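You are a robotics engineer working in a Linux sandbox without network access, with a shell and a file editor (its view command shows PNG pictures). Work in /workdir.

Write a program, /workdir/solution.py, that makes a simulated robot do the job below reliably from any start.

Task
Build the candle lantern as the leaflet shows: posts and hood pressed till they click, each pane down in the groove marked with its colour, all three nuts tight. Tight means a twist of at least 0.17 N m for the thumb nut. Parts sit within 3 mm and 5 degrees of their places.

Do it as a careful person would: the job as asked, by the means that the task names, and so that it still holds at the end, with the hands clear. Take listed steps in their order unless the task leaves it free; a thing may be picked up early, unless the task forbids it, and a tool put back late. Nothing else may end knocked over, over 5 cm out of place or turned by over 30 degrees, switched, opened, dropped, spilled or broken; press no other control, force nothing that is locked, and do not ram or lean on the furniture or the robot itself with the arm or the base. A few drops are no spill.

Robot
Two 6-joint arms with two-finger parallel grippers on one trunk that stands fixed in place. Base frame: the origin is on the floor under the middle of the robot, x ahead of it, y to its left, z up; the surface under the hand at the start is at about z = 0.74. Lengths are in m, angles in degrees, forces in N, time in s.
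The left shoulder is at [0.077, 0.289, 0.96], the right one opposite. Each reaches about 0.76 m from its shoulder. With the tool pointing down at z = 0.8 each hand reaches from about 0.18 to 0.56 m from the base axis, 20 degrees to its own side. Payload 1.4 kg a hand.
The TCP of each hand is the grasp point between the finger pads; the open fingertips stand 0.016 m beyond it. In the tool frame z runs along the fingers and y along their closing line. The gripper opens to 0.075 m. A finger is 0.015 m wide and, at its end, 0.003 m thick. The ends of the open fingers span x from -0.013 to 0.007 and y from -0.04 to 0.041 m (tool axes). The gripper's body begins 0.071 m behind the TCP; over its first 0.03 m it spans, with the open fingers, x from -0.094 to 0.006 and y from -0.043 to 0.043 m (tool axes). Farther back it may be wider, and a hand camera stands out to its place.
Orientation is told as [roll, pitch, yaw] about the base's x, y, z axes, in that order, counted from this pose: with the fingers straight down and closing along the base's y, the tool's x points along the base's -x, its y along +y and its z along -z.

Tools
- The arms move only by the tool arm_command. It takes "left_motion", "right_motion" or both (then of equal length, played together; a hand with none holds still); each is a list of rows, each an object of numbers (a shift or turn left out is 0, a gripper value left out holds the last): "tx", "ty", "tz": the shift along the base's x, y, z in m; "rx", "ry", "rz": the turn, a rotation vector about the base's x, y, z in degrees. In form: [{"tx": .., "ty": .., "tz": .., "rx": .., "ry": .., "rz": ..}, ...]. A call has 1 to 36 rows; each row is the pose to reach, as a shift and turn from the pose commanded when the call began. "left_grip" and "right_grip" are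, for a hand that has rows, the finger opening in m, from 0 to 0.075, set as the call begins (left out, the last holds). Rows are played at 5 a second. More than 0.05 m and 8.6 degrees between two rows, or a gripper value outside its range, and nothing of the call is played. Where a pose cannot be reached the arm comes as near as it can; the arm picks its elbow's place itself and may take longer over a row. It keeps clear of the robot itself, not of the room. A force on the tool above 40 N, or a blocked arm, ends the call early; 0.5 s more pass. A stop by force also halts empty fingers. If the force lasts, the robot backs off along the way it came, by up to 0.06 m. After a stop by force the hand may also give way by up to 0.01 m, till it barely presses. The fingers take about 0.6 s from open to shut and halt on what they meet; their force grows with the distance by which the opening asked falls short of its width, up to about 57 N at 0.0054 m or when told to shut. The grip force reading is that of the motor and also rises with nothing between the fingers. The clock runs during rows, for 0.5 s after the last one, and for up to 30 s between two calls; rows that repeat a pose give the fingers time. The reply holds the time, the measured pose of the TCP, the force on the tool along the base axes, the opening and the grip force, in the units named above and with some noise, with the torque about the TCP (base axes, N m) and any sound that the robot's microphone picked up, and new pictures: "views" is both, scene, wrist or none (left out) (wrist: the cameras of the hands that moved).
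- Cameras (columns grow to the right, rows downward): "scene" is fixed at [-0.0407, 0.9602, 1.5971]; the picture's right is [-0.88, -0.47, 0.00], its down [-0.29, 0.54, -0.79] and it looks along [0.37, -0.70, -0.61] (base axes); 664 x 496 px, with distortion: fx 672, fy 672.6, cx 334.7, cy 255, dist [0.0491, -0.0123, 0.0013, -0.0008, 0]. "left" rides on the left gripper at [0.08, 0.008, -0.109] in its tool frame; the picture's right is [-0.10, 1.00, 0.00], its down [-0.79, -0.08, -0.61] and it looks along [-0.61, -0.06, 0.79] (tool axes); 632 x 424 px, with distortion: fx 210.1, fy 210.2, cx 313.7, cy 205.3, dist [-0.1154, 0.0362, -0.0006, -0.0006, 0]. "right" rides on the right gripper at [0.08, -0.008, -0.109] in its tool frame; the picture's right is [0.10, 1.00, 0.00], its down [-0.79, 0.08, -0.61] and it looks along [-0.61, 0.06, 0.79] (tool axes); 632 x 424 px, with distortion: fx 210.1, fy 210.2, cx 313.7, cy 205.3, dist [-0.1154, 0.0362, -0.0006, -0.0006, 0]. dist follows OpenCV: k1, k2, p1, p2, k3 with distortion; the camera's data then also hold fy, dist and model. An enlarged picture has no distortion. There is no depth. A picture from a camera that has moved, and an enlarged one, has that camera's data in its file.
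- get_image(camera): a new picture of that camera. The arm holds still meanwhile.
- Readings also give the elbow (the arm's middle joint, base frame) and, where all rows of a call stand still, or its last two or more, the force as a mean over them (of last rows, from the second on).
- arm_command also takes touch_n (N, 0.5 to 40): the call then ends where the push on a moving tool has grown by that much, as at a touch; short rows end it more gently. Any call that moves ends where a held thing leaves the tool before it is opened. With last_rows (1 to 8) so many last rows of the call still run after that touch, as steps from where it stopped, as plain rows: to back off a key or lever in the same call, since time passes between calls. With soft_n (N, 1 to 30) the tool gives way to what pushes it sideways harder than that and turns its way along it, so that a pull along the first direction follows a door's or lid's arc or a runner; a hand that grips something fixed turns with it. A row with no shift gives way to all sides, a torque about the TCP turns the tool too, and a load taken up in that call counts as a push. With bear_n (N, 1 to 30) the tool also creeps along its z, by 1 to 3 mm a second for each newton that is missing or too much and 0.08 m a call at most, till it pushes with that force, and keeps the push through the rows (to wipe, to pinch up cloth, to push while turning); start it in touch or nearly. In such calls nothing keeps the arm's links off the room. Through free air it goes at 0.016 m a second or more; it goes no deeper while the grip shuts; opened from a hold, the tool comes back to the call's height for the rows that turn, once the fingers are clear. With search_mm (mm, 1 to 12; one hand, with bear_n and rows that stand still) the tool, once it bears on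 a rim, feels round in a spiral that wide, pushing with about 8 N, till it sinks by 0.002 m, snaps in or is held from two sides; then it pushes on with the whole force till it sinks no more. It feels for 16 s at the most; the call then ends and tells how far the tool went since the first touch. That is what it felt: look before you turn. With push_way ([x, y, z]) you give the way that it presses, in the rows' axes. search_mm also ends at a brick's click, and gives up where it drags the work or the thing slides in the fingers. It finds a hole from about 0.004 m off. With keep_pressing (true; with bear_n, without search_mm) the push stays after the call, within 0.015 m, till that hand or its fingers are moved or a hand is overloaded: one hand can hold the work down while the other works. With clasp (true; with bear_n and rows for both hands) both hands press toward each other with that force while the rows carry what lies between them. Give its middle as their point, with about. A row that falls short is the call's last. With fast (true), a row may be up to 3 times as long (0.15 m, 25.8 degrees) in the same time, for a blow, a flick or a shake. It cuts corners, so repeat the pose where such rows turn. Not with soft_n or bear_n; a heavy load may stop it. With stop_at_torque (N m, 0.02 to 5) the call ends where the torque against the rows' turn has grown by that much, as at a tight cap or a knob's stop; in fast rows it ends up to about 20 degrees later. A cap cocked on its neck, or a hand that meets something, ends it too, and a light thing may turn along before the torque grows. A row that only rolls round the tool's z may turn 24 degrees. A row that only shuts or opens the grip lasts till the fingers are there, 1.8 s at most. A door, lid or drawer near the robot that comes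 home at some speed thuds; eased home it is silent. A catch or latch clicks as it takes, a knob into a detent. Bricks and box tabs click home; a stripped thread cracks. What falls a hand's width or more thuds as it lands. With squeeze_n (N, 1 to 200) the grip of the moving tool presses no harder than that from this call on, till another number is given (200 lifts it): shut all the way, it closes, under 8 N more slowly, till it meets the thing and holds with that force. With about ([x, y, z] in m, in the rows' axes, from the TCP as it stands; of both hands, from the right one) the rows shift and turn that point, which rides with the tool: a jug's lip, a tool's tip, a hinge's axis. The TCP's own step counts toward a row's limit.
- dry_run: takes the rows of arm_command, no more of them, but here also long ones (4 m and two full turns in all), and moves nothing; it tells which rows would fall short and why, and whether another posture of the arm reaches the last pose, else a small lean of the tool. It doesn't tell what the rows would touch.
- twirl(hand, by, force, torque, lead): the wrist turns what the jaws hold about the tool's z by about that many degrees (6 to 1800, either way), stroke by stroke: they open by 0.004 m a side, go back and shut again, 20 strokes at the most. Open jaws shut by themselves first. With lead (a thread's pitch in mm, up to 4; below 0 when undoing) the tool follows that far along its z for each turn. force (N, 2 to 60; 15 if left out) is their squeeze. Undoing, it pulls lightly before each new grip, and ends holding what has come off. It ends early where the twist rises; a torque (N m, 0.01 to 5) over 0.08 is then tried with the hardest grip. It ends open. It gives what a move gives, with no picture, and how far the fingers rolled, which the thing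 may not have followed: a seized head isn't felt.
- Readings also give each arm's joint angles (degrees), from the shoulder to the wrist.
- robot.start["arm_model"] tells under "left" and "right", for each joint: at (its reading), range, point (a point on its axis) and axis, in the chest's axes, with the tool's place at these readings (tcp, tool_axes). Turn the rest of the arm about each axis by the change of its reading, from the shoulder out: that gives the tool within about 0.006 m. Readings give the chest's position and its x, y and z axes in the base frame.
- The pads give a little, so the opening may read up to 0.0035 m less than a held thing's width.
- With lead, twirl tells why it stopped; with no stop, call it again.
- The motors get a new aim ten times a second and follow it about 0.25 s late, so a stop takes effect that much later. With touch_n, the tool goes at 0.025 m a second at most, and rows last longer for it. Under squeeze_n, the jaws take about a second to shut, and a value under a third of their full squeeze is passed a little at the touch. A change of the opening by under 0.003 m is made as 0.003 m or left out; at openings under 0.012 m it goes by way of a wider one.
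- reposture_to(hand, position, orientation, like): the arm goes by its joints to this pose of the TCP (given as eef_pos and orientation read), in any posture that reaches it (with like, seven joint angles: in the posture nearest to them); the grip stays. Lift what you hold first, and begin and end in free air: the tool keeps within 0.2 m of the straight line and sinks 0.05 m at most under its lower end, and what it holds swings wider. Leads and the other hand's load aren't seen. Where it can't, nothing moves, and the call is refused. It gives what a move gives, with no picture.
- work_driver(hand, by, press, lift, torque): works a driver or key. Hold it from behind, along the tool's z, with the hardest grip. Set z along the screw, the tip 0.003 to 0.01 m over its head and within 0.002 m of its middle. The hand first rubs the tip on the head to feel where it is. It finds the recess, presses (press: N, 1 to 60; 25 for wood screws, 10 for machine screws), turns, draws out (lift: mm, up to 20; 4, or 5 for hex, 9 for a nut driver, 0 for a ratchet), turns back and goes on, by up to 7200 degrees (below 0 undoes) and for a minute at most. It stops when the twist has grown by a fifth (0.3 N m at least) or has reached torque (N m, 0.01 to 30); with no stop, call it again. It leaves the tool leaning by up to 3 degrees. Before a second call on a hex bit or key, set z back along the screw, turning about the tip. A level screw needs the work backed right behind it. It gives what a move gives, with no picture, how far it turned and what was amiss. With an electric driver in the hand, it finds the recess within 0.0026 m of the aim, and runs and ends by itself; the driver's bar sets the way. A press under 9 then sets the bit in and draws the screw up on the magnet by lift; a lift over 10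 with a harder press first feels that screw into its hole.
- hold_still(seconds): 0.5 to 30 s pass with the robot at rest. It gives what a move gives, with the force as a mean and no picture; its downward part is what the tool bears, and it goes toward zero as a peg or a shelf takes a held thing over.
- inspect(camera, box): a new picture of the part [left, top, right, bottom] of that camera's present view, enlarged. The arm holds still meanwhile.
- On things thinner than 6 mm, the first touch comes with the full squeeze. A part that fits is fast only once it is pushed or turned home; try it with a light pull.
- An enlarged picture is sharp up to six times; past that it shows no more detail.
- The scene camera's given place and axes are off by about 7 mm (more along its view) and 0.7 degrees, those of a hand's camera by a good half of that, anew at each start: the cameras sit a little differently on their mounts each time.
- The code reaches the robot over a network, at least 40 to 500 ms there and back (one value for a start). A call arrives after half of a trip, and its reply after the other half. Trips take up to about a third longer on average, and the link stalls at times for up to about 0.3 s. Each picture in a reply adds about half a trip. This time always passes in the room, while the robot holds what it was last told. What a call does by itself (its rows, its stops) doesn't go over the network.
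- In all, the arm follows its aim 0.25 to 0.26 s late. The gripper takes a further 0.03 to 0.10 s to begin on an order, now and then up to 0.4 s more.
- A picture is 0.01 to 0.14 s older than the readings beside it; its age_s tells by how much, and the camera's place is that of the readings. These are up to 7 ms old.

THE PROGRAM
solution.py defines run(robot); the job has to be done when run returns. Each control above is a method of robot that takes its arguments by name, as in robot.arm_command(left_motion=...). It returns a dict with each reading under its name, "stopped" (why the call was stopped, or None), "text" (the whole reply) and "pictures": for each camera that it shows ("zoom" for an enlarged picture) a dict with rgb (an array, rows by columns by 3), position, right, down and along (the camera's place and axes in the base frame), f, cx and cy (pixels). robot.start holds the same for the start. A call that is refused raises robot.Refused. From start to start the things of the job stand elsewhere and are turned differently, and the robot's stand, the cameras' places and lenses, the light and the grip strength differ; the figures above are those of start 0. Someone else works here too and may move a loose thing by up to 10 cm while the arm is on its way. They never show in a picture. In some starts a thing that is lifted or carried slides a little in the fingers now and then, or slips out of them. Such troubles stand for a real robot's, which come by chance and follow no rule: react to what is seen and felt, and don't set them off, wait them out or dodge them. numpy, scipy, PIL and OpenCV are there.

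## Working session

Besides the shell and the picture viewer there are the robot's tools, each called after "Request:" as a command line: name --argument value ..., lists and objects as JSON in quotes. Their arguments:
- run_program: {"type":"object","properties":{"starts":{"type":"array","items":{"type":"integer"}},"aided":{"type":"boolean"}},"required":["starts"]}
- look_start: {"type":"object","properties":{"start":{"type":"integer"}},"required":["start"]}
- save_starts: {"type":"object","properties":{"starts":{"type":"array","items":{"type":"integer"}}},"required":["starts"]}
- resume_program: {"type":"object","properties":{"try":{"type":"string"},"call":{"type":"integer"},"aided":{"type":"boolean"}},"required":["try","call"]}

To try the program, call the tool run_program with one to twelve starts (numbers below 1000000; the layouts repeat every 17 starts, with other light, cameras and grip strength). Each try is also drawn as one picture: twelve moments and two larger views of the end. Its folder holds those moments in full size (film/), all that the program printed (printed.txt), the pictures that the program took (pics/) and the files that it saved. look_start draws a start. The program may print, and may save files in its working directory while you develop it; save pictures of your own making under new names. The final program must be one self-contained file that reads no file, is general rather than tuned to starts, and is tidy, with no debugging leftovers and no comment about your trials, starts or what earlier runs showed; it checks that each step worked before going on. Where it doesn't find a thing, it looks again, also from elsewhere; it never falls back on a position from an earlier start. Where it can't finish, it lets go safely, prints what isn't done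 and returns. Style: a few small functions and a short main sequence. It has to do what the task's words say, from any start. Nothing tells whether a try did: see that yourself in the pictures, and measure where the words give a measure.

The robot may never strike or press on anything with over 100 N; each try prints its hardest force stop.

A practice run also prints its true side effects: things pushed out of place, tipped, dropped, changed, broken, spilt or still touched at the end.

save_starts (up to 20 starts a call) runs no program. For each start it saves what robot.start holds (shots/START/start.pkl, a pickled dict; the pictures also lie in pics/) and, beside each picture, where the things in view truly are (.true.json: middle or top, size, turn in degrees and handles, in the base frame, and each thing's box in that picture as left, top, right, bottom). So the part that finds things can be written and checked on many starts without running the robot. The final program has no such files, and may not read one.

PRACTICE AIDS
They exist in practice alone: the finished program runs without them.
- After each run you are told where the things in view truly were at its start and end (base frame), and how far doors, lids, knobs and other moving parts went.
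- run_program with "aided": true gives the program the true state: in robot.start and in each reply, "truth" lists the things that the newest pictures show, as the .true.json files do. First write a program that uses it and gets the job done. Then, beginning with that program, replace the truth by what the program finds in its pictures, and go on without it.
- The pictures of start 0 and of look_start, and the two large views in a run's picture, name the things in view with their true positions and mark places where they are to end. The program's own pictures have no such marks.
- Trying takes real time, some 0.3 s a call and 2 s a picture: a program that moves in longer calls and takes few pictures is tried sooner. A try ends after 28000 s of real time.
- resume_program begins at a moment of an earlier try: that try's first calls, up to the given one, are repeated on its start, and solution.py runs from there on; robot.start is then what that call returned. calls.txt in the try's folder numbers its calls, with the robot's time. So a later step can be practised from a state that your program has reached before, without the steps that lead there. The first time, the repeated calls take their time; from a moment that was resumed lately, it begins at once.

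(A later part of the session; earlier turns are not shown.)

Request:
run_program --starts '[510,511,512,516,521,526,522,519,520,517,523,513]'

```text
start 510: the program ran to its end; ended at 2938 s after 1337 calls; force stops 0; side effects: none; picture: runs/025_start510/film.png
truly, at the start (base frame, m): lantern base middle [0.542, 0.029, 0.815], turned 14.0 degrees; column sleeve middle [0.382, -0.219, 0.804], turned -91.0 degrees; column sleeve middle [0.381, -0.255, 0.804], turned -91.0 degrees; column sleeve middle [0.381, -0.291, 0.804], turned -91.0 degrees; candle cup middle [0.463, -0.339, 0.749], turned 4.0 degrees; lantern candle middle [0.405, 0.429, 0.775], turned 96.0 degrees; slotted frame middle [0.577, 0.294, 0.746], turned -96.0 degrees; orange pane middle [0.387, 0.363, 0.808], turned 2.0 degrees; teal pane middle [0.388, 0.327, 0.808], turned 2.0 degrees; orange pane middle [0.393, 0.219, 0.808], turned 2.0 degrees; teal pane middle [0.39, 0.291, 0.808], turned 2.0 degrees; orange pane middle [0.391, 0.255, 0.808], turned 2.0 degrees; teal pane middle [0.394, 0.183, 0.808], turned 2.0 degrees; copper roof middle [0.631, -0.218, 0.773], turned -174.0 degrees; corner post middle [0.383, -0.111, 0.804], turned -91.0 degrees; thumb nut middle [0.373, 0.009, 0.747], turned -65.0 degrees
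truly, at the end (base frame, m): lantern base middle [0.401, 0.038, 0.815], turned -86.0 degrees; column sleeve middle [0.407, -0.036, 0.804], turned -56.0 degrees; column sleeve middle [0.463, 0.08, 0.804], turned -56.0 degrees; column sleeve middle [0.334, 0.07, 0.804], turned -41.0 degrees; candle cup middle [0.402, 0.038, 0.76], turned 69.0 degrees; lantern candle middle [0.402, 0.037, 0.789], turned 116.0 degrees; slotted frame middle [0.401, 0.038, 0.858], turned 154.0 degrees; orange pane middle [0.429, 0.095, 0.811], turned -26.0 degrees; teal pane middle [0.365, 0.091, 0.811], turned 34.0 degrees; orange pane middle [0.437, -0.015, 0.811], turned 34.0 degrees; teal pane middle [0.373, -0.02, 0.811], turned -26.0 degrees; orange pane middle [0.338, 0.033, 0.811], turned -85.0 degrees; teal pane middle [0.465, 0.043, 0.811], turned -86.0 degrees; copper roof middle [0.401, 0.038, 0.897], turned -86.0 degrees; corner post middle [0.468, 0.006, 0.805], turned -102.0 degrees; thumb nut middle [0.407, -0.036, 0.886], turned -67.0 degrees
Mishap: the left camera does not make out the parts
Mishap: stopped in row 30 (right hand): the held thing left the tool; the commanded pose is now the measured one

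start 511: the program ran to its end; ended at 2377 s after 1203 calls; force stops 0; side effects: none; picture: runs/025_start511/film.png
truly, at the start (base frame, m): lantern base middle [0.515, 0.05, 0.815], turned -8.0 degrees; column sleeve middle [0.37, -0.226, 0.804], turned -99.0 degrees; column sleeve middle [0.365, -0.262, 0.804], turned -99.0 degrees; column sleeve middle [0.359, -0.297, 0.804], turned -99.0 degrees; candle cup middle [0.421, -0.409, 0.749], turned -116.0 degrees; lantern candle middle [0.551, 0.512, 0.775], turned 127.0 degrees; slotted frame middle [0.601, 0.276, 0.746], turned -95.0 degrees; orange pane middle [0.364, 0.381, 0.808], turned 13.0 degrees; teal pane middle [0.372, 0.346, 0.808], turned 13.0 degrees; orange pane middle [0.396, 0.24, 0.808], turned 13.0 degrees; teal pane middle [0.38, 0.311, 0.808], turned 13.0 degrees; orange pane middle [0.388, 0.276, 0.808], turned 13.0 degrees; teal pane middle [0.405, 0.205, 0.808], turned 13.0 degrees; copper roof middle [0.626, -0.234, 0.773], turned 100.0 degrees; corner post middle [0.386, -0.119, 0.804], turned -99.0 degrees; thumb nut middle [0.351, -0.045, 0.747], turned 97.0 degrees
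truly, at the end (base frame, m): lantern base middle [0.396, 0.039, 0.815], turned -89.0 degrees; column sleeve middle [0.397, -0.036, 0.804], turned -90.0 degrees; column sleeve middle [0.46, 0.077, 0.804], turned -44.0 degrees; column sleeve middle [0.332, 0.075, 0.804], turned -45.0 degrees; candle cup middle [0.397, 0.038, 0.76], turned -37.0 degrees; lantern candle middle [0.397, 0.037, 0.789], turned 52.0 degrees; slotted frame middle [0.397, 0.038, 0.858], turned -150.0 degrees; orange pane middle [0.428, 0.094, 0.811], turned -30.0 degrees; teal pane middle [0.365, 0.094, 0.811], turned 31.0 degrees; orange pane middle [0.429, -0.016, 0.811], turned 30.0 degrees; teal pane middle [0.365, -0.017, 0.811], turned -30.0 degrees; orange pane middle [0.332, 0.038, 0.811], turned -90.0 degrees; teal pane middle [0.46, 0.039, 0.811], turned -89.0 degrees; copper roof middle [0.397, 0.039, 0.897], turned 150.0 degrees; corner post middle [0.461, 0.002, 0.805], turned -90.0 degrees; thumb nut middle [0.332, 0.075, 0.886], turned 64.0 degrees

start 512: the program ran to its end; ended at 2991 s after 1469 calls; force stops 0; side effects: none; picture: runs/025_start512/film.png
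truly, at the start (base frame, m): lantern base middle [0.573, 0.074, 0.815], turned -1.0 degrees; column sleeve middle [0.468, -0.209, 0.804], turned -105.0 degrees; column sleeve middle [0.459, -0.244, 0.804], turned -105.0 degrees; column sleeve middle [0.449, -0.278, 0.804], turned -105.0 degrees; candle cup middle [0.723, -0.319, 0.749], turned -41.0 degrees; lantern candle middle [0.393, 0.285, 0.775], turned -86.0 degrees; slotted frame middle [0.692, 0.284, 0.746], turned -103.0 degrees; orange pane middle [0.477, 0.396, 0.808], turned 4.0 degrees; teal pane middle [0.479, 0.36, 0.808], turned 4.0 degrees; orange pane middle [0.486, 0.252, 0.808], turned 4.0 degrees; teal pane middle [0.481, 0.324, 0.808], turned 4.0 degrees; orange pane middle [0.483, 0.288, 0.808], turned 4.0 degrees; teal pane middle [0.488, 0.216, 0.808], turned 4.0 degrees; copper roof middle [0.652, -0.146, 0.773], turned 6.0 degrees; corner post middle [0.497, -0.105, 0.804], turned -105.0 degrees; thumb nut middle [0.425, 0.087, 0.747], turned -172.0 degrees
truly, at the end (base frame, m): lantern base middle [0.437, 0.056, 0.815], turned -73.0 degrees; column sleeve middle [0.458, -0.015, 0.804], turned -119.0 degrees; column sleeve middle [0.487, 0.11, 0.804], turned -42.0 degrees; column sleeve middle [0.365, 0.073, 0.804], turned -58.0 degrees; candle cup middle [0.436, 0.056, 0.76], turned 47.0 degrees; lantern candle middle [0.435, 0.055, 0.789], turned -140.0 degrees; slotted frame middle [0.436, 0.056, 0.858], turned -73.0 degrees; orange pane middle [0.451, 0.119, 0.811], turned -13.0 degrees; teal pane middle [0.422, -0.007, 0.811], turned -13.0 degrees; orange pane middle [0.484, 0.012, 0.811], turned -133.0 degrees; teal pane middle [0.498, 0.075, 0.811], turned -73.0 degrees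; orange pane middle [0.375, 0.038, 0.811], turned -73.0 degrees; teal pane middle [0.39, 0.1, 0.811], turned -133.0 degrees; copper roof middle [0.438, 0.056, 0.897], turned 47.0 degrees; corner post middle [0.509, 0.039, 0.805], turned -119.0 degrees; thumb nut middle [0.487, 0.11, 0.886], turned -3.0 degrees
Mishap: stopped in row 6 (left hand): the held thing left the tool; the commanded pose is now the measured one
Mishap: the nut is not where it should be

start 516: the program ran to its end; ended at 2458 s after 1264 calls; force stops 0; side effects: none; picture: runs/025_start516/film.png
truly, at the start (base frame, m): lantern base middle [0.57, 0.093, 0.815], turned 6.0 degrees; column sleeve middle [0.495, -0.197, 0.804], turned -88.0 degrees; column sleeve middle [0.496, -0.233, 0.804], turned -88.0 degrees; column sleeve middle [0.497, -0.269, 0.804], turned -88.0 degrees; candle cup middle [0.52, -0.375, 0.749], turned 36.0 degrees; lantern candle middle [0.522, 0.485, 0.775], turned -99.0 degrees; slotted frame middle [0.683, 0.302, 0.746], turned -172.0 degrees; orange pane middle [0.52, 0.393, 0.808], turned -30.0 degrees; teal pane middle [0.502, 0.362, 0.808], turned -30.0 degrees; orange pane middle [0.447, 0.268, 0.808], turned -30.0 degrees; teal pane middle [0.484, 0.331, 0.808], turned -30.0 degrees; orange pane middle [0.465, 0.3, 0.808], turned -30.0 degrees; teal pane middle [0.429, 0.237, 0.808], turned -30.0 degrees; copper roof middle [0.689, -0.132, 0.773], turned -86.0 degrees; corner post middle [0.491, -0.089, 0.804], turned -88.0 degrees; thumb nut middle [0.719, 0.15, 0.747], turned -72.0 degrees
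truly, at the end (base frame, m): lantern base middle [0.44, 0.042, 0.815], turned -76.0 degrees; column sleeve middle [0.458, -0.03, 0.804], turned -61.0 degrees; column sleeve middle [0.493, 0.093, 0.804], turned -46.0 degrees; column sleeve middle [0.369, 0.062, 0.804], turned -46.0 degrees; candle cup middle [0.44, 0.042, 0.76], turned 113.0 degrees; lantern candle middle [0.44, 0.041, 0.789], turned -180.0 degrees; slotted frame middle [0.44, 0.042, 0.858], turned 164.0 degrees; orange pane middle [0.458, 0.104, 0.811], turned -16.0 degrees; teal pane middle [0.422, -0.02, 0.811], turned -16.0 degrees; orange pane middle [0.485, -0.003, 0.811], turned -136.0 degrees; teal pane middle [0.396, 0.089, 0.811], turned -136.0 degrees; copper roof middle [0.441, 0.042, 0.897], turned -76.0 degrees; corner post middle [0.511, 0.022, 0.804], turned -61.0 degrees; thumb nut middle [0.493, 0.093, 0.886], turned -150.0 degrees; corner post middle [0.387, -0.009, 0.805], turned -91.0 degrees; thumb nut middle [0.458, -0.03, 0.886], turned 161.0 degrees

start 521: the program ran to its end; ended at 2511 s after 1221 calls; force stops 0; side effects: none; picture: runs/025_start521/film.png
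truly, at the start (base frame, m): lantern base middle [0.527, 0.029, 0.815], turned -156.0 degrees; column sleeve middle [0.425, -0.253, 0.804], turned -88.0 degrees; column sleeve middle [0.426, -0.289, 0.804], turned -88.0 degrees; column sleeve middle [0.427, -0.325, 0.804], turned -88.0 degrees; candle cup middle [0.616, -0.45, 0.749], turned 113.0 degrees; lantern candle middle [0.63, 0.447, 0.775], turned -87.0 degrees; slotted frame middle [0.632, 0.276, 0.746], turned 71.0 degrees; orange pane middle [0.404, 0.364, 0.808], turned 2.0 degrees; teal pane middle [0.405, 0.328, 0.808], turned 2.0 degrees; orange pane middle [0.408, 0.22, 0.808], turned 2.0 degrees; teal pane middle [0.406, 0.292, 0.808], turned 2.0 degrees; orange pane middle [0.407, 0.256, 0.808], turned 2.0 degrees; teal pane middle [0.409, 0.184, 0.808], turned 2.0 degrees; copper roof middle [0.557, -0.197, 0.773], turned -95.0 degrees; corner post middle [0.423, -0.145, 0.804], turned -88.0 degrees; thumb nut middle [0.346, 0.082, 0.747], turned -55.0 degrees
truly, at the end (base frame, m): lantern base middle [0.393, 0.036, 0.815], turned 157.0 degrees; column sleeve middle [0.403, -0.037, 0.804], turned -68.0 degrees; column sleeve middle [0.452, 0.081, 0.804], turned -53.0 degrees; column sleeve middle [0.325, 0.065, 0.804], turned -22.0 degrees; candle cup middle [0.394, 0.037, 0.76], turned -165.0 degrees; lantern candle middle [0.394, 0.036, 0.789], turned -124.0 degrees; slotted frame middle [0.393, 0.037, 0.858], turned 97.0 degrees; orange pane middle [0.418, 0.095, 0.811], turned -23.0 degrees; teal pane middle [0.368, -0.023, 0.811], turned -23.0 degrees; orange pane middle [0.432, -0.015, 0.811], turned -143.0 degrees; teal pane middle [0.355, 0.087, 0.811], turned 37.0 degrees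; orange pane middle [0.33, 0.029, 0.811], turned -83.0 degrees; teal pane middle [0.457, 0.045, 0.811], turned -83.0 degrees; copper roof middle [0.393, 0.037, 0.897], turned -83.0 degrees; corner post middle [0.461, 0.007, 0.805], turned -68.0 degrees; thumb nut middle [0.325, 0.065, 0.886], turned -121.0 degrees
Mishap: stopped in row 7 (left hand): the held thing left the tool; the commanded pose is now the measured one

start 526: the program ran to its end; ended at 714 s after 255 calls; force stops 0; side effects: none; picture: runs/025_start526/film.png
truly, at the start (base frame, m): lantern base middle [0.539, 0.06, 0.815], turned -91.0 degrees; column sleeve middle [0.398, -0.274, 0.804], turned -92.0 degrees; column sleeve middle [0.396, -0.31, 0.804], turned -92.0 degrees; column sleeve middle [0.395, -0.346, 0.804], turned -92.0 degrees; candle cup middle [0.587, -0.352, 0.749], turned -168.0 degrees; lantern candle middle [0.69, 0.44, 0.775], turned 136.0 degrees; slotted frame middle [0.653, 0.292, 0.746], turned 175.0 degrees; orange pane middle [0.356, 0.365, 0.808], turned -4.0 degrees; teal pane middle [0.353, 0.329, 0.808], turned -4.0 degrees; orange pane middle [0.346, 0.222, 0.808], turned -4.0 degrees; teal pane middle [0.351, 0.293, 0.808], turned -4.0 degrees; orange pane middle [0.348, 0.258, 0.808], turned -4.0 degrees; teal pane middle [0.343, 0.186, 0.808], turned -4.0 degrees; copper roof middle [0.537, -0.157, 0.773], turned -95.0 degrees; corner post middle [0.402, -0.167, 0.804], turned -92.0 degrees; thumb nut middle [0.663, -0.014, 0.747], turned -33.0 degrees
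truly, at the end (base frame, m): lantern base middle [0.539, 0.06, 0.815], turned -91.0 degrees; column sleeve middle [0.398, -0.274, 0.804], turned -92.0 degrees; column sleeve middle [0.396, -0.31, 0.804], turned -92.0 degrees; column sleeve middle [0.395, -0.346, 0.804], turned -92.0 degrees; candle cup middle [0.587, -0.352, 0.749], turned -168.0 degrees; lantern candle middle [0.69, 0.44, 0.775], turned 136.0 degrees; slotted frame middle [0.653, 0.292, 0.746], turned 175.0 degrees; orange pane middle [0.356, 0.365, 0.808], turned -4.0 degrees; teal pane middle [0.353, 0.329, 0.808], turned -4.0 degrees; orange pane middle [0.346, 0.222, 0.808], turned -4.0 degrees; teal pane middle [0.351, 0.293, 0.808], turned -4.0 degrees; orange pane middle [0.348, 0.258, 0.808], turned -4.0 degrees; teal pane middle [0.343, 0.186, 0.808], turned -4.0 degrees; copper roof middle [0.537, -0.157, 0.773], turned -95.0 degrees; corner post middle [0.402, -0.167, 0.804], turned -92.0 degrees; thumb nut middle [0.663, -0.014, 0.747], turned -33.0 degrees
Mishap: stopped in row 32 (right hand): the held thing left the tool; the commanded pose is now the measured one
Mishap: no hand can bring the nut there
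Mishap: no hand can bring the nut there
Mishap: the nut is not where it was
Mishap: the nut is not where it was
Mishap: the nut is not where it was
Mishap: no hand can bring the nut there
l, thing, footprint(goal))
    ~~~~~~~^^^^^^^^^^^^^^^^^^^^^^^^^^^^^^^^^^^^^^^^^^
  File "solution.py", line 2115, in persist
    raise Trouble('too many mishaps')
<run_path>.Trouble: too many mishaps

start 522: the program ran to its end; ended at 3261 s after 1439 calls; force stops 0; side effects: none; picture: runs/025_start522/film.png
truly, at the start (base frame, m): lantern base middle [0.517, 0.029, 0.815], turned -8.0 degrees; column sleeve middle [0.384, -0.226, 0.804], turned -97.0 degrees; column sleeve middle [0.38, -0.262, 0.804], turned -97.0 degrees; column sleeve middle [0.376, -0.298, 0.804], turned -97.0 degrees; candle cup middle [0.519, -0.461, 0.749], turned -34.0 degrees; lantern candle middle [0.593, 0.454, 0.775], turned -120.0 degrees; slotted frame middle [0.621, 0.322, 0.746], turned -4.0 degrees; orange pane middle [0.421, 0.391, 0.808], turned -17.0 degrees; teal pane middle [0.41, 0.357, 0.808], turned -17.0 degrees; orange pane middle [0.379, 0.254, 0.808], turned -17.0 degrees; teal pane middle [0.4, 0.323, 0.808], turned -17.0 degrees; orange pane middle [0.389, 0.288, 0.808], turned -17.0 degrees; teal pane middle [0.368, 0.219, 0.808], turned -17.0 degrees; copper roof middle [0.547, -0.2, 0.773], turned -72.0 degrees; corner post middle [0.397, -0.119, 0.804], turned -97.0 degrees; thumb nut middle [0.597, 0.195, 0.747], turned -7.0 degrees
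truly, at the end (base frame, m): lantern base middle [0.4, 0.032, 0.815], turned -91.0 degrees; column sleeve middle [0.399, -0.041, 0.804], turned -62.0 degrees; column sleeve middle [0.465, 0.068, 0.804], turned -46.0 degrees; column sleeve middle [0.337, 0.07, 0.804], turned -46.0 degrees; candle cup middle [0.4, 0.032, 0.76], turned 41.0 degrees; lantern candle middle [0.399, 0.031, 0.789], turned 155.0 degrees; slotted frame middle [0.399, 0.033, 0.858], turned -91.0 degrees; orange pane middle [0.433, 0.087, 0.811], turned -31.0 degrees; teal pane middle [0.369, 0.089, 0.811], turned 29.0 degrees; orange pane middle [0.431, -0.024, 0.811], turned 29.0 degrees; teal pane middle [0.366, -0.022, 0.811], turned -31.0 degrees; orange pane middle [0.335, 0.034, 0.811], turned -91.0 degrees; teal pane middle [0.463, 0.031, 0.811], turned -91.0 degrees; copper roof middle [0.4, 0.032, 0.897], turned 29.0 degrees; corner post middle [0.463, -0.006, 0.804], turned -106.0 degrees; thumb nut middle [0.465, 0.068, 0.886], turned -83.0 degrees
Mishap: stopped in row 8 (left hand): the held thing left the tool; the commanded pose is now the measured one
Mishap: the pane does not go in
Mishap: the roof is not where it was

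start 519: the program ran to its end; ended at 2767 s after 1287 calls; force stops 0; side effects: none; picture: runs/025_start519/film.png
truly, at the start (base frame, m): lantern base middle [0.52, 0.077, 0.815], turned -2.0 degrees; column sleeve middle [0.484, -0.202, 0.804], turned -92.0 degrees; column sleeve middle [0.483, -0.238, 0.804], turned -92.0 degrees; column sleeve middle [0.481, -0.274, 0.804], turned -92.0 degrees; candle cup middle [0.664, -0.384, 0.749], turned -43.0 degrees; lantern candle middle [0.63, 0.435, 0.775], turned -89.0 degrees; slotted frame middle [0.643, 0.292, 0.746], turned -179.0 degrees; orange pane middle [0.446, 0.426, 0.808], turned 8.0 degrees; teal pane middle [0.451, 0.391, 0.808], turned 8.0 degrees; orange pane middle [0.465, 0.284, 0.808], turned 8.0 degrees; teal pane middle [0.456, 0.355, 0.808], turned 8.0 degrees; orange pane middle [0.46, 0.319, 0.808], turned 8.0 degrees; teal pane middle [0.47, 0.248, 0.808], turned 8.0 degrees; copper roof middle [0.669, -0.17, 0.773], turned -168.0 degrees; corner post middle [0.489, -0.094, 0.804], turned -92.0 degrees; thumb nut middle [0.375, -0.051, 0.747], turned 41.0 degrees
truly, at the end (base frame, m): lantern base middle [0.439, 0.042, 0.815], turned -78.0 degrees; column sleeve middle [0.455, -0.03, 0.804], turned -63.0 degrees; column sleeve middle [0.494, 0.092, 0.804], turned -48.0 degrees; column sleeve middle [0.369, 0.065, 0.804], turned -48.0 degrees; candle cup middle [0.439, 0.043, 0.76], turned 30.0 degrees; lantern candle middle [0.439, 0.042, 0.789], turned -151.0 degrees; slotted frame middle [0.439, 0.042, 0.858], turned -137.0 degrees; orange pane middle [0.458, 0.104, 0.811], turned -17.0 degrees; teal pane middle [0.42, -0.019, 0.811], turned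 -18.0 degrees; orange pane middle [0.483, -0.005, 0.811], turned -137.0 degrees; teal pane middle [0.502, 0.056, 0.811], turned -77.0 degrees; orange pane middle [0.377, 0.028, 0.811], turned -78.0 degrees; teal pane middle [0.396, 0.089, 0.811], turned 43.0 degrees; copper roof middle [0.44, 0.043, 0.897], turned 162.0 degrees; corner post middle [0.51, 0.02, 0.804], turned -63.0 degrees; thumb nut middle [0.494, 0.092, 0.886], turned -34.0 degrees

start 520: the program ran to its end; ended at 2704 s after 1481 calls; force stops 0; side effects: none; picture: runs/025_start520/film.png
truly, at the start (base frame, m): lantern base middle [0.667, 0.104, 0.815], turned -167.0 degrees; column sleeve middle [0.473, -0.142, 0.804], turned -94.0 degrees; column sleeve middle [0.471, -0.178, 0.804], turned -94.0 degrees; column sleeve middle [0.468, -0.214, 0.804], turned -94.0 degrees; candle cup middle [0.738, -0.304, 0.749], turned -111.0 degrees; lantern candle middle [0.562, 0.512, 0.775], turned 22.0 degrees; slotted frame middle [0.62, 0.336, 0.746], turned 18.0 degrees; orange pane middle [0.406, 0.405, 0.808], turned 4.0 degrees; teal pane middle [0.408, 0.369, 0.808], turned 4.0 degrees; orange pane middle [0.415, 0.261, 0.808], turned 4.0 degrees; teal pane middle [0.41, 0.333, 0.808], turned 4.0 degrees; orange pane middle [0.413, 0.297, 0.808], turned 4.0 degrees; teal pane middle [0.417, 0.225, 0.808], turned 4.0 degrees; copper roof middle [0.657, -0.133, 0.773], turned -64.0 degrees; corner post middle [0.481, -0.034, 0.804], turned -94.0 degrees; thumb nut middle [0.457, 0.084, 0.747], turned -179.0 degrees
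truly, at the end (base frame, m): lantern base middle [0.431, 0.098, 0.815], turned 168.0 degrees; column sleeve middle [0.454, 0.027, 0.804], turned -26.0 degrees; column sleeve middle [0.481, 0.153, 0.804], turned -58.0 degrees; column sleeve middle [0.359, 0.113, 0.804], turned -59.0 degrees; candle cup middle [0.432, 0.099, 0.76], turned -35.0 degrees; lantern candle middle [0.433, 0.099, 0.789], turned -25.0 degrees; slotted frame middle [0.432, 0.098, 0.858], turned -12.0 degrees; orange pane middle [0.445, 0.161, 0.811], turned -12.0 degrees; teal pane middle [0.384, 0.141, 0.811], turned 49.0 degrees; orange pane middle [0.479, 0.056, 0.811], turned 48.0 degrees; teal pane middle [0.418, 0.035, 0.811], turned -12.0 degrees; orange pane middle [0.371, 0.078, 0.811], turned -72.0 degrees; teal pane middle [0.492, 0.118, 0.811], turned -72.0 degrees; copper roof middle [0.432, 0.099, 0.897], turned -72.0 degrees; corner post middle [0.504, 0.083, 0.805], turned -72.0 degrees; thumb nut middle [0.481, 0.153, 0.886], turned 120.0 degrees
Mishap: the frame is not where it was
Mishap: the hood does not sit in its place

start 517: the program ran to its end; ended at 2396 s after 1185 calls; force stops 0; side effects: none; picture: runs/025_start517/film.png
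truly, at the start (base frame, m): lantern base middle [0.563, -0.008, 0.815], turned 1.0 degrees; column sleeve middle [0.482, -0.282, 0.804], turned -94.0 degrees; column sleeve middle [0.48, -0.318, 0.804], turned -94.0 degrees; column sleeve middle [0.477, -0.354, 0.804], turned -94.0 degrees; candle cup middle [0.427, -0.091, 0.749], turned -84.0 degrees; lantern candle middle [0.512, 0.456, 0.775], turned -56.0 degrees; slotted frame middle [0.664, 0.248, 0.746], turned 35.0 degrees; orange pane middle [0.484, 0.356, 0.808], turned -8.0 degrees; teal pane middle [0.478, 0.32, 0.808], turned -8.0 degrees; orange pane middle [0.462, 0.214, 0.808], turned -8.0 degrees; teal pane middle [0.473, 0.285, 0.808], turned -8.0 degrees; orange pane middle [0.468, 0.249, 0.808], turned -8.0 degrees; teal pane middle [0.457, 0.178, 0.808], turned -8.0 degrees; copper roof middle [0.638, -0.248, 0.773], turned -103.0 degrees; corner post middle [0.489, -0.174, 0.804], turned -94.0 degrees; thumb nut middle [0.714, 0.096, 0.747], turned -100.0 degrees
truly, at the end (base frame, m): lantern base middle [0.429, 0.03, 0.815], turned 35.0 degrees; column sleeve middle [0.436, -0.044, 0.804], turned -55.0 degrees; column sleeve middle [0.49, 0.073, 0.804], turned -55.0 degrees; column sleeve middle [0.362, 0.061, 0.804], turned -25.0 degrees; candle cup middle [0.429, 0.03, 0.76], turned -48.0 degrees; lantern candle middle [0.429, 0.029, 0.789], turned -126.0 degrees; slotted frame middle [0.429, 0.03, 0.858], turned 35.0 degrees; orange pane middle [0.456, 0.088, 0.811], turned -25.0 degrees; teal pane middle [0.392, 0.083, 0.811], turned 35.0 degrees; orange pane middle [0.465, -0.022, 0.811], turned 35.0 degrees; teal pane middle [0.402, -0.028, 0.811], turned -25.0 degrees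; orange pane middle [0.365, 0.025, 0.811], turned -85.0 degrees; teal pane middle [0.493, 0.035, 0.811], turned -85.0 degrees; copper roof middle [0.429, 0.03, 0.897], turned -85.0 degrees; corner post middle [0.496, -0.001, 0.804], turned -70.0 degrees; thumb nut middle [0.49, 0.073, 0.886], turned 173.0 degrees

start 523: the program ran to its end; ended at 2793 s after 1371 calls; force stops 0; side effects: none; picture: runs/025_start523/film.png
truly, at the start (base frame, m): lantern base middle [0.606, 0.068, 0.815], turned 1.0 degrees; column sleeve middle [0.479, -0.167, 0.804], turned -91.0 degrees; column sleeve middle [0.478, -0.203, 0.804], turned -91.0 degrees; column sleeve middle [0.478, -0.239, 0.804], turned -91.0 degrees; candle cup middle [0.619, -0.302, 0.749], turned -19.0 degrees; lantern candle middle [0.643, 0.51, 0.775], turned -7.0 degrees; slotted frame middle [0.664, 0.297, 0.746], turned -64.0 degrees; orange pane middle [0.422, 0.38, 0.808], turned 7.0 degrees; teal pane middle [0.426, 0.345, 0.808], turned 7.0 degrees; orange pane middle [0.439, 0.237, 0.808], turned 7.0 degrees; teal pane middle [0.431, 0.309, 0.808], turned 7.0 degrees; orange pane middle [0.435, 0.273, 0.808], turned 7.0 degrees; teal pane middle [0.443, 0.202, 0.808], turned 7.0 degrees; copper roof middle [0.674, -0.146, 0.773], turned 92.0 degrees; corner post middle [0.482, -0.059, 0.804], turned -91.0 degrees; thumb nut middle [0.392, -0.08, 0.747], turned -1.0 degrees
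truly, at the end (base frame, m): lantern base middle [0.444, 0.074, 0.815], turned -73.0 degrees; column sleeve middle [0.465, 0.003, 0.804], turned -58.0 degrees; column sleeve middle [0.495, 0.129, 0.804], turned -43.0 degrees; column sleeve middle [0.372, 0.091, 0.804], turned -60.0 degrees; candle cup middle [0.444, 0.074, 0.76], turned 57.0 degrees; lantern candle middle [0.445, 0.074, 0.789], turned -35.0 degrees; slotted frame middle [0.444, 0.074, 0.858], turned -133.0 degrees; orange pane middle [0.459, 0.136, 0.811], turned -13.0 degrees; teal pane middle [0.397, 0.118, 0.811], turned 47.0 degrees; orange pane middle [0.491, 0.03, 0.811], turned 47.0 degrees; teal pane middle [0.43, 0.012, 0.811], turned -13.0 degrees; orange pane middle [0.382, 0.055, 0.811], turned -73.0 degrees; teal pane middle [0.506, 0.093, 0.811], turned -73.0 degrees; copper roof middle [0.444, 0.074, 0.897], turned 167.0 degrees; corner post middle [0.516, 0.058, 0.805], turned -59.0 degrees; thumb nut middle [0.466, 0.003, 0.886], turned -9.0 degrees
Mishap: stopped in row 5 (left hand): the held thing left the tool; the commanded pose is now the measured one

start 513: the program ran to its end; ended at 3168 s after 1473 calls; force stops 0; side effects: none; picture: runs/025_start513/film.png
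truly, at the start (base frame, m): lantern base middle [0.575, 0.091, 0.815], turned -177.0 degrees; column sleeve middle [0.469, -0.15, 0.804], turned -98.0 degrees; column sleeve middle [0.464, -0.186, 0.804], turned -98.0 degrees; column sleeve middle [0.459, -0.221, 0.804], turned -98.0 degrees; candle cup middle [0.531, -0.392, 0.749], turned -41.0 degrees; lantern candle middle [0.645, 0.518, 0.775], turned 116.0 degrees; slotted frame middle [0.672, 0.326, 0.746], turned -90.0 degrees; orange pane middle [0.464, 0.428, 0.808], turned 3.0 degrees; teal pane middle [0.466, 0.392, 0.808], turned 3.0 degrees; orange pane middle [0.471, 0.284, 0.808], turned 3.0 degrees; teal pane middle [0.467, 0.356, 0.808], turned 3.0 degrees; orange pane middle [0.469, 0.32, 0.808], turned 3.0 degrees; teal pane middle [0.473, 0.248, 0.808], turned 3.0 degrees; copper roof middle [0.626, -0.154, 0.773], turned -88.0 degrees; corner post middle [0.484, -0.043, 0.804], turned -98.0 degrees; thumb nut middle [0.542, 0.296, 0.747], turned 177.0 degrees
truly, at the end (base frame, m): lantern base middle [0.418, 0.089, 0.815], turned 175.0 degrees; column sleeve middle [0.449, 0.022, 0.804], turned -35.0 degrees; column sleeve middle [0.461, 0.15, 0.804], turned -51.0 degrees; column sleeve middle [0.345, 0.096, 0.804], turned 50.0 degrees; candle cup middle [0.419, 0.09, 0.76], turned 63.0 degrees; lantern candle middle [0.419, 0.09, 0.789], turned 49.0 degrees; slotted frame middle [0.419, 0.09, 0.858], turned 175.0 degrees; orange pane middle [0.424, 0.154, 0.811], turned -5.0 degrees; teal pane middle [0.476, 0.116, 0.811], turned -65.0 degrees; teal pane middle [0.412, 0.025, 0.811], turned -5.0 degrees; orange pane middle [0.36, 0.063, 0.811], turned -65.0 degrees; teal pane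 middle [0.366, 0.127, 0.811], turned -125.0 degrees; copper roof middle [0.419, 0.09, 0.897], turned -65.0 degrees; corner post middle [0.492, 0.083, 0.804], turned -37.0 degrees; thumb nut middle [0.461, 0.15, 0.886], turned 95.0 degrees; corner post middle [0.376, 0.029, 0.804], turned -95.0 degrees
Mishap: stopped in row 5 (right hand): the held thing left the tool; the commanded pose is now the measured one
Mishap: the post does not sit in its place
Mishap: stopped in row 5 (right hand): the held thing left the tool; the commanded pose is now the measured one
```

```bash
cd /workdir; grep -H 'FINISHED\|GAVE' runs/025_start*/log.txt | cut -c1-120; grep -v 'glide\|travel\|fit#' runs/025_start526/log.txt | sed -n '/CHECKPOINT/,$p' | cut -c1-260 | head -70; ls runs/025_start526
```

```text
runs/025_start510/log.txt:[c1336 2937s cpu296] FINISHED 0 clicks 4
runs/025_start511/log.txt:[c1202 2377s cpu220] FINISHED 0 clicks 4
runs/025_start512/log.txt:[c1468 2991s cpu258] FINISHED 0 clicks 4
runs/025_start513/log.txt:[c1472 3167s cpu285] FINISHED 0 clicks 4
runs/025_start516/log.txt:[c1263 2458s cpu232] FINISHED 0 clicks 4
runs/025_start517/log.txt:[c1184 2396s cpu221] FINISHED 0 clicks 4
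runs/025_start519/log.txt:[c1286 2766s cpu239] FINISHED 0 clicks 4
runs/025_start520/log.txt:[c1480 2704s cpu272] FINISHED 0 clicks 4
runs/025_start521/log.txt:[c1220 2511s cpu231] FINISHED 0 clicks 4
runs/025_start522/log.txt:[c1438 3261s cpu300] FINISHED 0 clicks 4
runs/025_start523/log.txt:[c1370 2793s cpu262] FINISHED 0 clicks 4
[c104 266s cpu51] CHECKPOINT 104 survey
[c104 266s cpu51] ASIDE nut [] [(0.06, 10), (0.06, 10), (0.06, 10)]
[c109 282s cpu52] pinched nut 0.0237
[c111 291s cpu53]    TEXT ['heard: thud', 'stopped in row 32 (right hand): the held thing left the tool; the commanded pose is now the measured one']
[c112 292s cpu53]     take over right [-0.1 -0.2 -0.2 -0.1  0.1  0.1] None
[c113 293s cpu53]     take over left [ 0.  -0.1 -0.1  0.1  0.   0. ] None
[c119 304s cpu54] FOUND base 0 0.5524906521022498 None [0.0002 0.0002 0.    ]
[c126 321s cpu56] CONFIRM nut [(1, 0.33, 69), (1, 0.24, 93), (2, 0.23, 98), (2, 0.22, 100), (0, 0.24, 78), (0, 0.18, 78)]
[c134 337s cpu60] CONFIRM nut [(1, 0.4, 94), (1, 0.24, 91), (2, 0.25, 98), (2, 0.21, 100), (0, 0.24, 78), (0, 0.18, 78)]
[c134 337s cpu60] FOUND nut 1 0.5596917510024865 None [ 0.0135 -0.0047 -0.0922]
[c134 337s cpu60] ASIDE nut [] [(inf, 90), (inf, 90), (inf, 90)]
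[c134 337s cpu61] RAKE nut 0.4144627170125387 54 right [-0.0509  0.0208  0.    ] [0.4, 0.5, 0.5, 0.9, 1.0, 1.0, 1.0, 1.0]
[c147 374s cpu65] CONFIRM nut [(1, 0.12, 64)]
[c155 390s cpu69] CONFIRM nut [(1, 0.27, 68), (1, 0.22, 94), (2, 0.22, 98), (2, 0.2, 100), (0, 0.2, 78), (0, 0.18, 77)]
[c168 426s cpu81] CONFIRM nut [(1, 0.27, 104), (1, 0.23, 92), (0, 0.27, 79), (0, 0.24, 78), (2, 0.24, 98), (2, 0.2, 100)]
[c184 490s cpu98] CONFIRM nut [(1, 0.32, 68), (1, 0.22, 93), (2, 0.23, 98), (2, 0.2, 100), (0, 0.27, 78), (0, 0.19, 78)]
[c188 523s cpu122] CONFIRM nut [(1, 0.6, 70), (1, 0.4, 93), (0, 0.28, 79), (0, 0.18, 80), (2, 0.23, 95), (2, 0.17, 95)]
[c188 523s cpu122] FOUND nut 1 0.4759038257373856 None [ 0.4139  0.2865 -0.0005]
[c188 523s cpu122] ASIDE nut [] [(inf, 90), (inf, 90), (inf, 90)]
[c188 523s cpu122] MISHAP ('nut', None, array([ 0.778, -0.136,  0.74 ])) Trouble('no hand can bring the nut there') ['persist', 'move_aside', 'transfer', 'take'] [('left', 0.0751), ('right', 0.0751)]
[c193 537s cpu123] FOUND base 0 0.5596321015623056 None [-0.0004 -0.0005  0.    ]
[c200 556s cpu126] CONFIRM nut [(1, 0.44, 85), (1, 0.33, 96), (2, 0.28, 95), (0, 0.24, 79)]
[c200 556s cpu126] FOUND nut 1 0.6636346180673909 None [ 0.0208 -0.0167  0.    ]
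[c200 556s cpu126] ASIDE nut [] [(inf, 90), (inf, 90), (inf, 90)]
[c200 556s cpu126] ASIDE nut [] [(inf, 90), (inf, 90), (inf, 90)]
[c200 556s cpu126] MISHAP ('nut', None, array([ 0.799, -0.153,  0.74 ])) Trouble('no hand can bring the nut there') ['persist', 'move_aside', 'transfer', 'take'] [('left', 0.0751), ('right', 0.0751)]
[c205 569s cpu127] FOUND base 0 0.5585976104444949 None [0.0005 0.0003 0.    ]
[c212 589s cpu130] CONFIRM nut [(1, 0.44, 85), (1, 0.32, 91), (2, 0.25, 95), (2, 0.19, 95), (0, 0.24, 79), (0, 0.16, 79)]
[c212 589s cpu130] FOUND nut 1 0.4981913408656312 None [-0.0206 -0.004   0.    ]
[c212 589s cpu130] ASIDE nut [] [(inf, 90), (inf, 90), (inf, 90)]
[c212 589s cpu130] RAKE nut 1.7727953645865566 54 right [-0.0539 -0.0107  0.    ] [1.8, 1.9, 2.1, 2.3, 2.8, 3.0, 3.2, 3.4]
[c214 596s cpu131] MISHAP ('nut', None, array([ 0.778, -0.157,  0.74 ])) Trouble('the nut is not where it was') ['persist', 'move_aside', 'draw_near', 'reach_for'] [('left', 0.0751), ('right', 0.0)]
[c219 610s cpu132] FOUND base 0 0.5644328626319198 None [-0.0005 -0.0003  0.    ]
[c226 630s cpu135] CONFIRM nut [(1, 0.51, 85), (1, 0.33, 80), (2, 0.24, 95), (2, 0.18, 94), (0, 0.24, 79), (0, 0.16, 79)]
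[c226 630s cpu135] FOUND nut 1 0.507505297202236 None [0.0178 0.003  0.    ]
[c226 630s cpu135] ASIDE nut [] [(inf, 90), (inf, 90), (inf, 90)]
[c226 630s cpu135] RAKE nut 31.015681006730393 60 right [-0.0539 -0.0107  0.    ] [31.0, 31.2, 31.5, 32.4, 32.5, 32.7, 32.9, 33.0]
[c228 637s cpu136] MISHAP ('nut', None, array([ 0.796, -0.154,  0.74 ])) Trouble('the nut is not where it was') ['persist', 'move_aside', 'draw_near', 'reach_for'] [('left', 0.0751), ('right', 0.0)]
[c233 651s cpu137] FOUND base 0 0.5674513101030124 None [0.0003 0.0008 0.    ]
[c240 671s cpu140] CONFIRM nut [(1, 0.51, 82), (1, 0.34, 80), (2, 0.25, 95), (2, 0.21, 96), (0, 0.24, 79), (0, 0.23, 79)]
[c240 671s cpu140] FOUND nut 1 0.517709887269136 None [-0.0016 -0.0033  0.    ]
[c240 671s cpu140] ASIDE nut [] [(inf, 90), (inf, 90), (inf, 90)]
[c240 671s cpu141] RAKE nut 16.88492573306824 60 right [-0.054  -0.0105  0.    ] [16.9, 16.9, 17.2, 17.2, 17.5, 17.8, 18.3, 18.5]
[c242 679s cpu141] MISHAP ('nut', None, array([ 0.794, -0.157,  0.74 ])) Trouble('the nut is not where it was') ['persist', 'move_aside', 'draw_near', 'reach_for'] [('left', 0.0751), ('right', 0.0)]
[c247 693s cpu142] FOUND base 0 0.5611759851530278 None [ 0.0001 -0.0008  0.    ]
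[c254 712s cpu145] CONFIRM nut [(1, 0.53, 84), (1, 0.33, 80), (2, 0.25, 95), (2, 0.2, 95), (0, 0.22, 79), (0, 0.22, 79)]
[c254 712s cpu145] FOUND nut 1 0.5347601791426657 None [0.0138 0.0023 0.    ]
[c254 712s cpu145] ASIDE nut [] [(inf, 90), (inf, 90), (inf, 90)]
[c254 712s cpu146] ASIDE nut [] [(inf, 90), (inf, 90), (inf, 90)]
[c254 712s cpu146] MISHAP ('nut', None, array([ 0.808, -0.155,  0.74 ])) Trouble('no hand can bring the nut there') ['persist', 'move_aside', 'transfer', 'take'] [('left', 0.0751), ('right', 0.0747)]
[c255 712s cpu146] Traceback (most recent call last):
  File "solution.py", line 2396, in run
    set_up_base(cell);cell.ready=True;checkpoint(cell,'base')
    ~~~~~~~~~~~^^^^^^
  File "solution.py", line 2198, in set_up_base
    persist(move_aside, cell, thing, footprint(goal))
    ~~~~~~~^^^^^^^^^^^^^^^^^^^^^^^^^^^^^^^^^^^^^^^^^^
  File "solution.py", line 2115, in persist
    raise Trouble('too many mishaps')
<run_path>.Trouble: too many mishaps

calls.txt
ck0104.cell
crash.cell
film
film.png
fits
log.txt
mh0113.cell
mh0113.jpg
mh0188.cell
mh0188.jpg
mh0200.cell
mh0200.jpg
mh0214.cell
mh0214.jpg
mh0228.cell
mh0228.jpg
mh0242.cell
mh0242.jpg
mh0254.cell
mh0254.jpg
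pics
printed.txt
solution.py
tape.pkl
```

View /workdir/runs/025_start526/film.png

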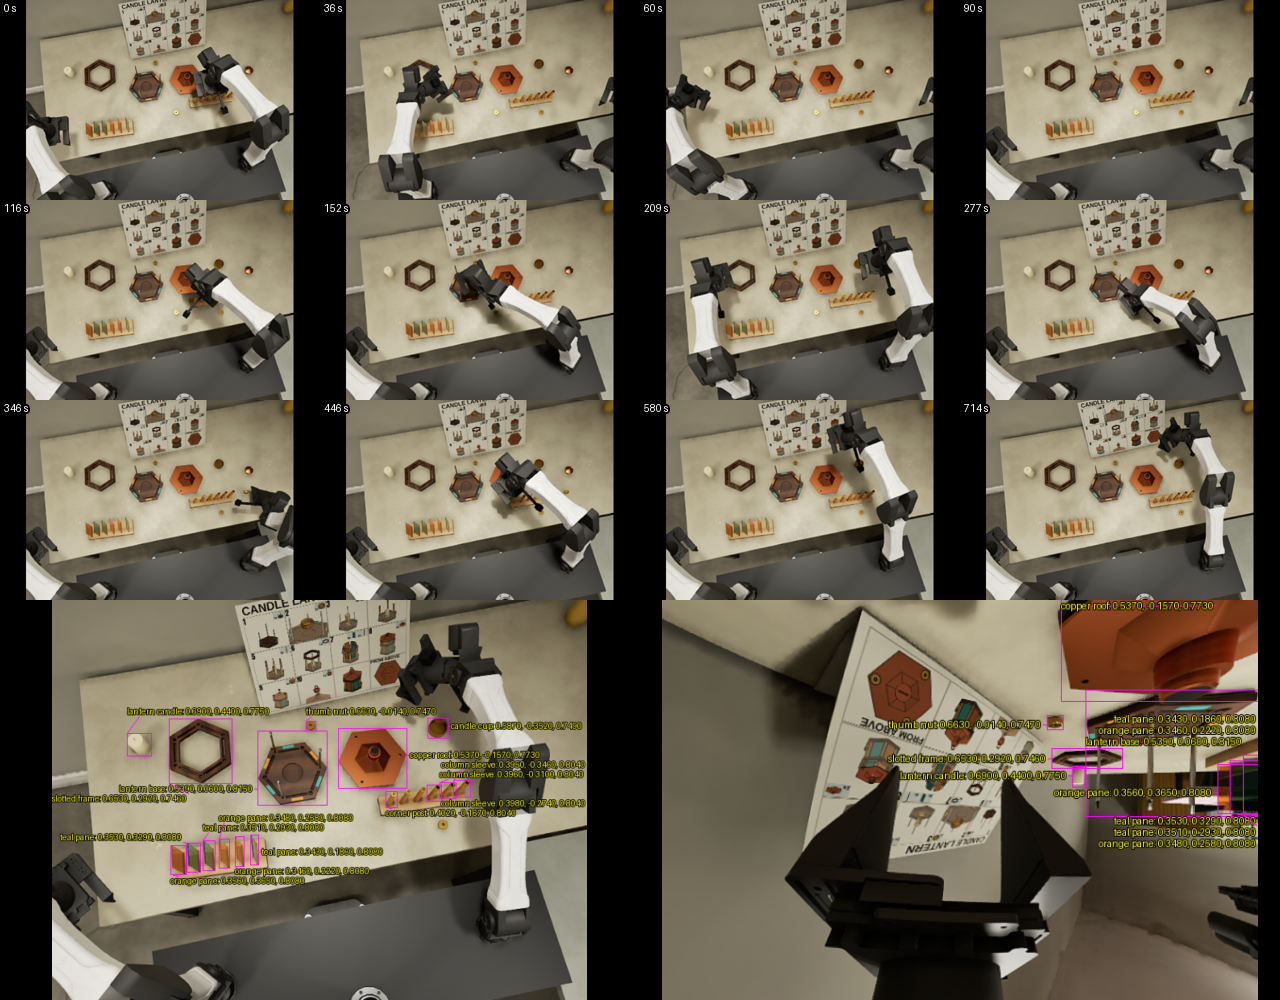

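```bash
cd /workdir; sed -n '/^\[c10[4-9]/,/^\[c156/p' runs/025_start526/log.txt | grep -v 'travel\|glide' | awk '!/candidates/ || /q=0\.(3[5-9]|[4-9])/' | cut -c1-190 | head -70; sed -n '/^\[c104/p' runs/025_start526/log.txt | grep -v fit | cut -c1-100 | head -14
```

```text
[c104 266s cpu47]   fit#101 candidates candle scene+scene+scene+left+right+left+right+left+right+left+right q=0.65 at [0.6939 0.4455 0.7404] d [-2.1 -2.5  0.4] [-0.1 -0.2 -0.1]
[c104 266s cpu49]   fit#108 candidates candle scene+scene+scene+left+right+left+right+left+right+left+right q=0.65 at [0.6938 0.4455 0.7405] d [13.8  9.5  0.5] [-0.1 -0.2  0.5]
[c104 266s cpu50]   fit#114 candidates candle scene+scene+scene+left+right+left+right+left+right+left+right q=0.40 at [0.7414 0.06   0.7337] d [-10.6   4.   -6.3] [-0.2 -0.2 -3.6]
[c104 266s cpu51] base [0.5467 0.0642 0.74  ] 29.2
[c104 266s cpu51] roof [ 0.5471 -0.1517  0.74  ] 25.0
[c104 266s cpu51] post rack [ 0.4089 -0.2522  0.74  ] -1.9
[c104 266s cpu51] pane rack [0.3543 0.2791 0.74  ] -93.3
[c104 266s cpu51] frame [0.6587 0.2976 0.74  ] -4.6
[c104 266s cpu51] cup [ 0.6002 -0.3471  0.74  ] 0.6
[c104 266s cpu51] hood [ 0.5317 -0.4946  0.74  ] -0.0
[c104 266s cpu51] nut [ 0.3343 -0.2896  0.74  ] 0.0
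[c104 266s cpu51] nut [ 0.6725 -0.0076  0.74  ] -0.3
[c104 266s cpu51] nut [ 0.3782 -0.0603  0.74  ] 0.1
[c104 266s cpu51] candle [0.6938 0.4455 0.74  ] 0.5
[c104 266s cpu51] CHECKPOINT 104 survey
[c104 266s cpu51] ASIDE nut [] [(0.06, 10), (0.06, 10), (0.06, 10)]
[c106 276s cpu52]   fit#115 reach_for nut right q=0.57 at [ 0.3776 -0.0613  0.7396] d [-0.6 -1.  -0.4] [-0.  0.  0.]
[c109 282s cpu52] pinched nut 0.0237
[c111 291s cpu53]    TEXT ['heard: thud', 'stopped in row 32 (right hand): the held thing left the tool; the commanded pose is now the measured one']
[c112 292s cpu53]     take over right [-0.1 -0.2 -0.2 -0.1  0.1  0.1] None
[c113 293s cpu53]     take over left [ 0.  -0.1 -0.1  0.1  0.   0. ] None
[c119 304s cpu54]   fit#116 candidates base left q=0.55 at [0.5469 0.0644 0.7399] d [ 2.9  0.4 -0.1] [ 0.1 -0.1  0. ]
[c119 304s cpu54] FOUND base 0 0.5524906521022498 None [0.0002 0.0002 0.    ]
[c121 308s cpu54]   fit#119 candidates nut right q=0.52 at [ 0.4147 -0.4438  0.7398] d [-1.3  0.2 -0.2] [-0.  -0.   2.6]
[c121 308s cpu54]   fit#120 candidates nut right q=0.51 at [ 0.4181 -0.445   0.7406] d [ 2.1 -1.   0.6] [0.  0.  3.3]
[c121 308s cpu54]   fit#122 candidates nut right q=0.77 at [ 0.4553 -0.33    0.74  ] d [-0.7  2.  -0. ] [-0.  -0.  -1.3]
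[c121 308s cpu54]   fit#123 candidates nut right q=0.42 at [ 0.4621 -0.3217  0.7386] d [-9.9 -5.7 -1.4] [ 0.  -0.  -5.4]
[c121 308s cpu54]   fit#124 candidates nut right q=0.39 at [ 0.4657 -0.3231  0.739 ] d [-6.3 -7.1 -1. ] [ 0.  -0.  -3.3]
[c121 308s cpu54]   fit#125 candidates nut right q=0.38 at [ 0.4189 -0.4448  0.7403] d [ 2.9 -0.8  0.3] [ 0.  0. -0.]
[c126 321s cpu56] CONFIRM nut [(1, 0.33, 69), (1, 0.24, 93), (2, 0.23, 98), (2, 0.22, 100), (0, 0.24, 78), (0, 0.18, 78)]
[c130 326s cpu57]   fit#134 candidates nut right+scene+scene+scene q=0.41 at [ 0.4163 -0.4445  0.7411] d [ 0.3 -0.5  1.1] [ 0. -0.  0.]
[c130 326s cpu58]   fit#135 candidates nut right+scene+scene+scene q=0.56 at [ 0.4145 -0.4437  0.7402] d [-1.5  0.3  0.2] [-0.  -0.   3.4]
[c130 326s cpu58]   fit#136 candidates nut right+scene+scene+scene q=0.54 at [ 0.4184 -0.445   0.74  ] d [ 2.4 -1.   0. ] [0.  0.  3.5]
[c130 326s cpu58]   fit#139 candidates nut right+scene+scene+scene q=0.40 at [ 0.4169 -0.4448  0.7424] d [ 0.9 -0.8  2.4] [-0.  0.  0.]
[c132 333s cpu59]   fit#141 candidates nut right q=0.40 at [ 0.4144 -0.4444  0.7407] d [-1.6 -0.4  0.7] [ 0.   0.1 -0. ]
[c134 337s cpu60] CONFIRM nut [(1, 0.4, 94), (1, 0.24, 91), (2, 0.25, 98), (2, 0.21, 100), (0, 0.24, 78), (0, 0.18, 78)]
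[c134 337s cpu60] FOUND nut 1 0.5596917510024865 None [ 0.0135 -0.0047 -0.0922]
[c134 337s cpu60] ASIDE nut [] [(inf, 90), (inf, 90), (inf, 90)]
[c134 337s cpu61] RAKE nut 0.4144627170125387 54 right [-0.0509  0.0208  0.    ] [0.4, 0.5, 0.5, 0.9, 1.0, 1.0, 1.0, 1.0]
[c136 346s cpu62]   fit#148 reach_for nut right q=0.39 at [ 0.4149 -0.4437  0.7405] d [0.6 0.7 0.5] [-0.  -0.  -0.8]
[c143 363s cpu63]   fit#149 candidates nut right q=0.42 at [ 0.4156 -0.4452  0.7403] d [-0.4 -1.2  0.3] [0. 0. 0.]
[c143 363s cpu63]   fit#150 candidates nut right q=0.51 at [ 0.4171 -0.4453  0.7406] d [ 1.1 -1.3  0.6] [ 0.   0.  -8.3]
[c143 363s cpu63]   fit#151 candidates nut right q=0.45 at [ 0.4137 -0.4441  0.7398] d [-2.3 -0.1 -0.2] [-0.  -0.  -5.8]
[c143 363s cpu63]   fit#152 candidates nut right q=0.73 at [ 0.4588 -0.3334  0.74  ] d [-1.2  6.6 -0. ] [-0.  -0.  -0.9]
[c143 363s cpu63]   fit#160 candidates nut right q=0.45 at [ 0.4182 -0.4459  0.7405] d [ 2.2 -1.9  0.5] [0. 0. 0.]
[c147 374s cpu64]   fit#163 candidates nut right q=0.63 at [ 0.442 -0.314  0.74 ] d [-2.  2.  0.] [-0.  -0.  -0.5]
[c147 374s cpu65] CONFIRM nut [(1, 0.12, 64)]
[c151 379s cpu65]   fit#165 candidates nut right+scene+scene+scene q=0.47 at [ 0.4157 -0.4452  0.7404] d [-0.3 -1.2  0.4] [ 0. -0.  0.]
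[c151 379s cpu67]   fit#166 candidates nut right+scene+scene+scene q=0.52 at [ 0.4183 -0.4458  0.739 ] d [ 2.3 -1.8 -1. ] [ 0.   0.  -9.8]
[c151 379s cpu67]   fit#167 candidates nut right+scene+scene+scene q=0.56 at [ 0.4144 -0.4444  0.7394] d [-1.6 -0.4 -0.6] [ 0.   0.  -9.1]
[c151 379s cpu67]   fit#170 candidates nut right+scene+scene+scene q=0.46 at [ 0.4168 -0.4456  0.7421] d [ 0.8 -1.6  2.1] [-0.  0.  0.]
[c155 390s cpu69] CONFIRM nut [(1, 0.27, 68), (1, 0.22, 94), (2, 0.22, 98), (2, 0.2, 100), (0, 0.2, 78), (0, 0.18, 77)]
[c104 266s cpu51] base [0.5467 0.0642 0.74  ] 29.2
[c104 266s cpu51] roof [ 0.5471 -0.1517  0.74  ] 25.0
[c104 266s cpu51] post rack [ 0.4089 -0.2522  0.74  ] -1.9
[c104 266s cpu51] pane rack [0.3543 0.2791 0.74  ] -93.3
[c104 266s cpu51] frame [0.6587 0.2976 0.74  ] -4.6
[c104 266s cpu51] cup [ 0.6002 -0.3471  0.74  ] 0.6
[c104 266s cpu51] hood [ 0.5317 -0.4946  0.74  ] -0.0
[c104 266s cpu51] nut [ 0.3343 -0.2896  0.74  ] 0.0
[c104 266s cpu51] nut [ 0.6725 -0.0076  0.74  ] -0.3
[c104 266s cpu51] nut [ 0.3782 -0.0603  0.74  ] 0.1
[c104 266s cpu51] candle [0.6938 0.4455 0.74  ] 0.5
[c104 266s cpu51] CHECKPOINT 104 survey
[c104 266s cpu51] ASIDE nut [] [(0.06, 10), (0.06, 10), (0.06, 10)]
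[c104 266s cpu52] travel right cost 0.20 rows 11 of 4
```

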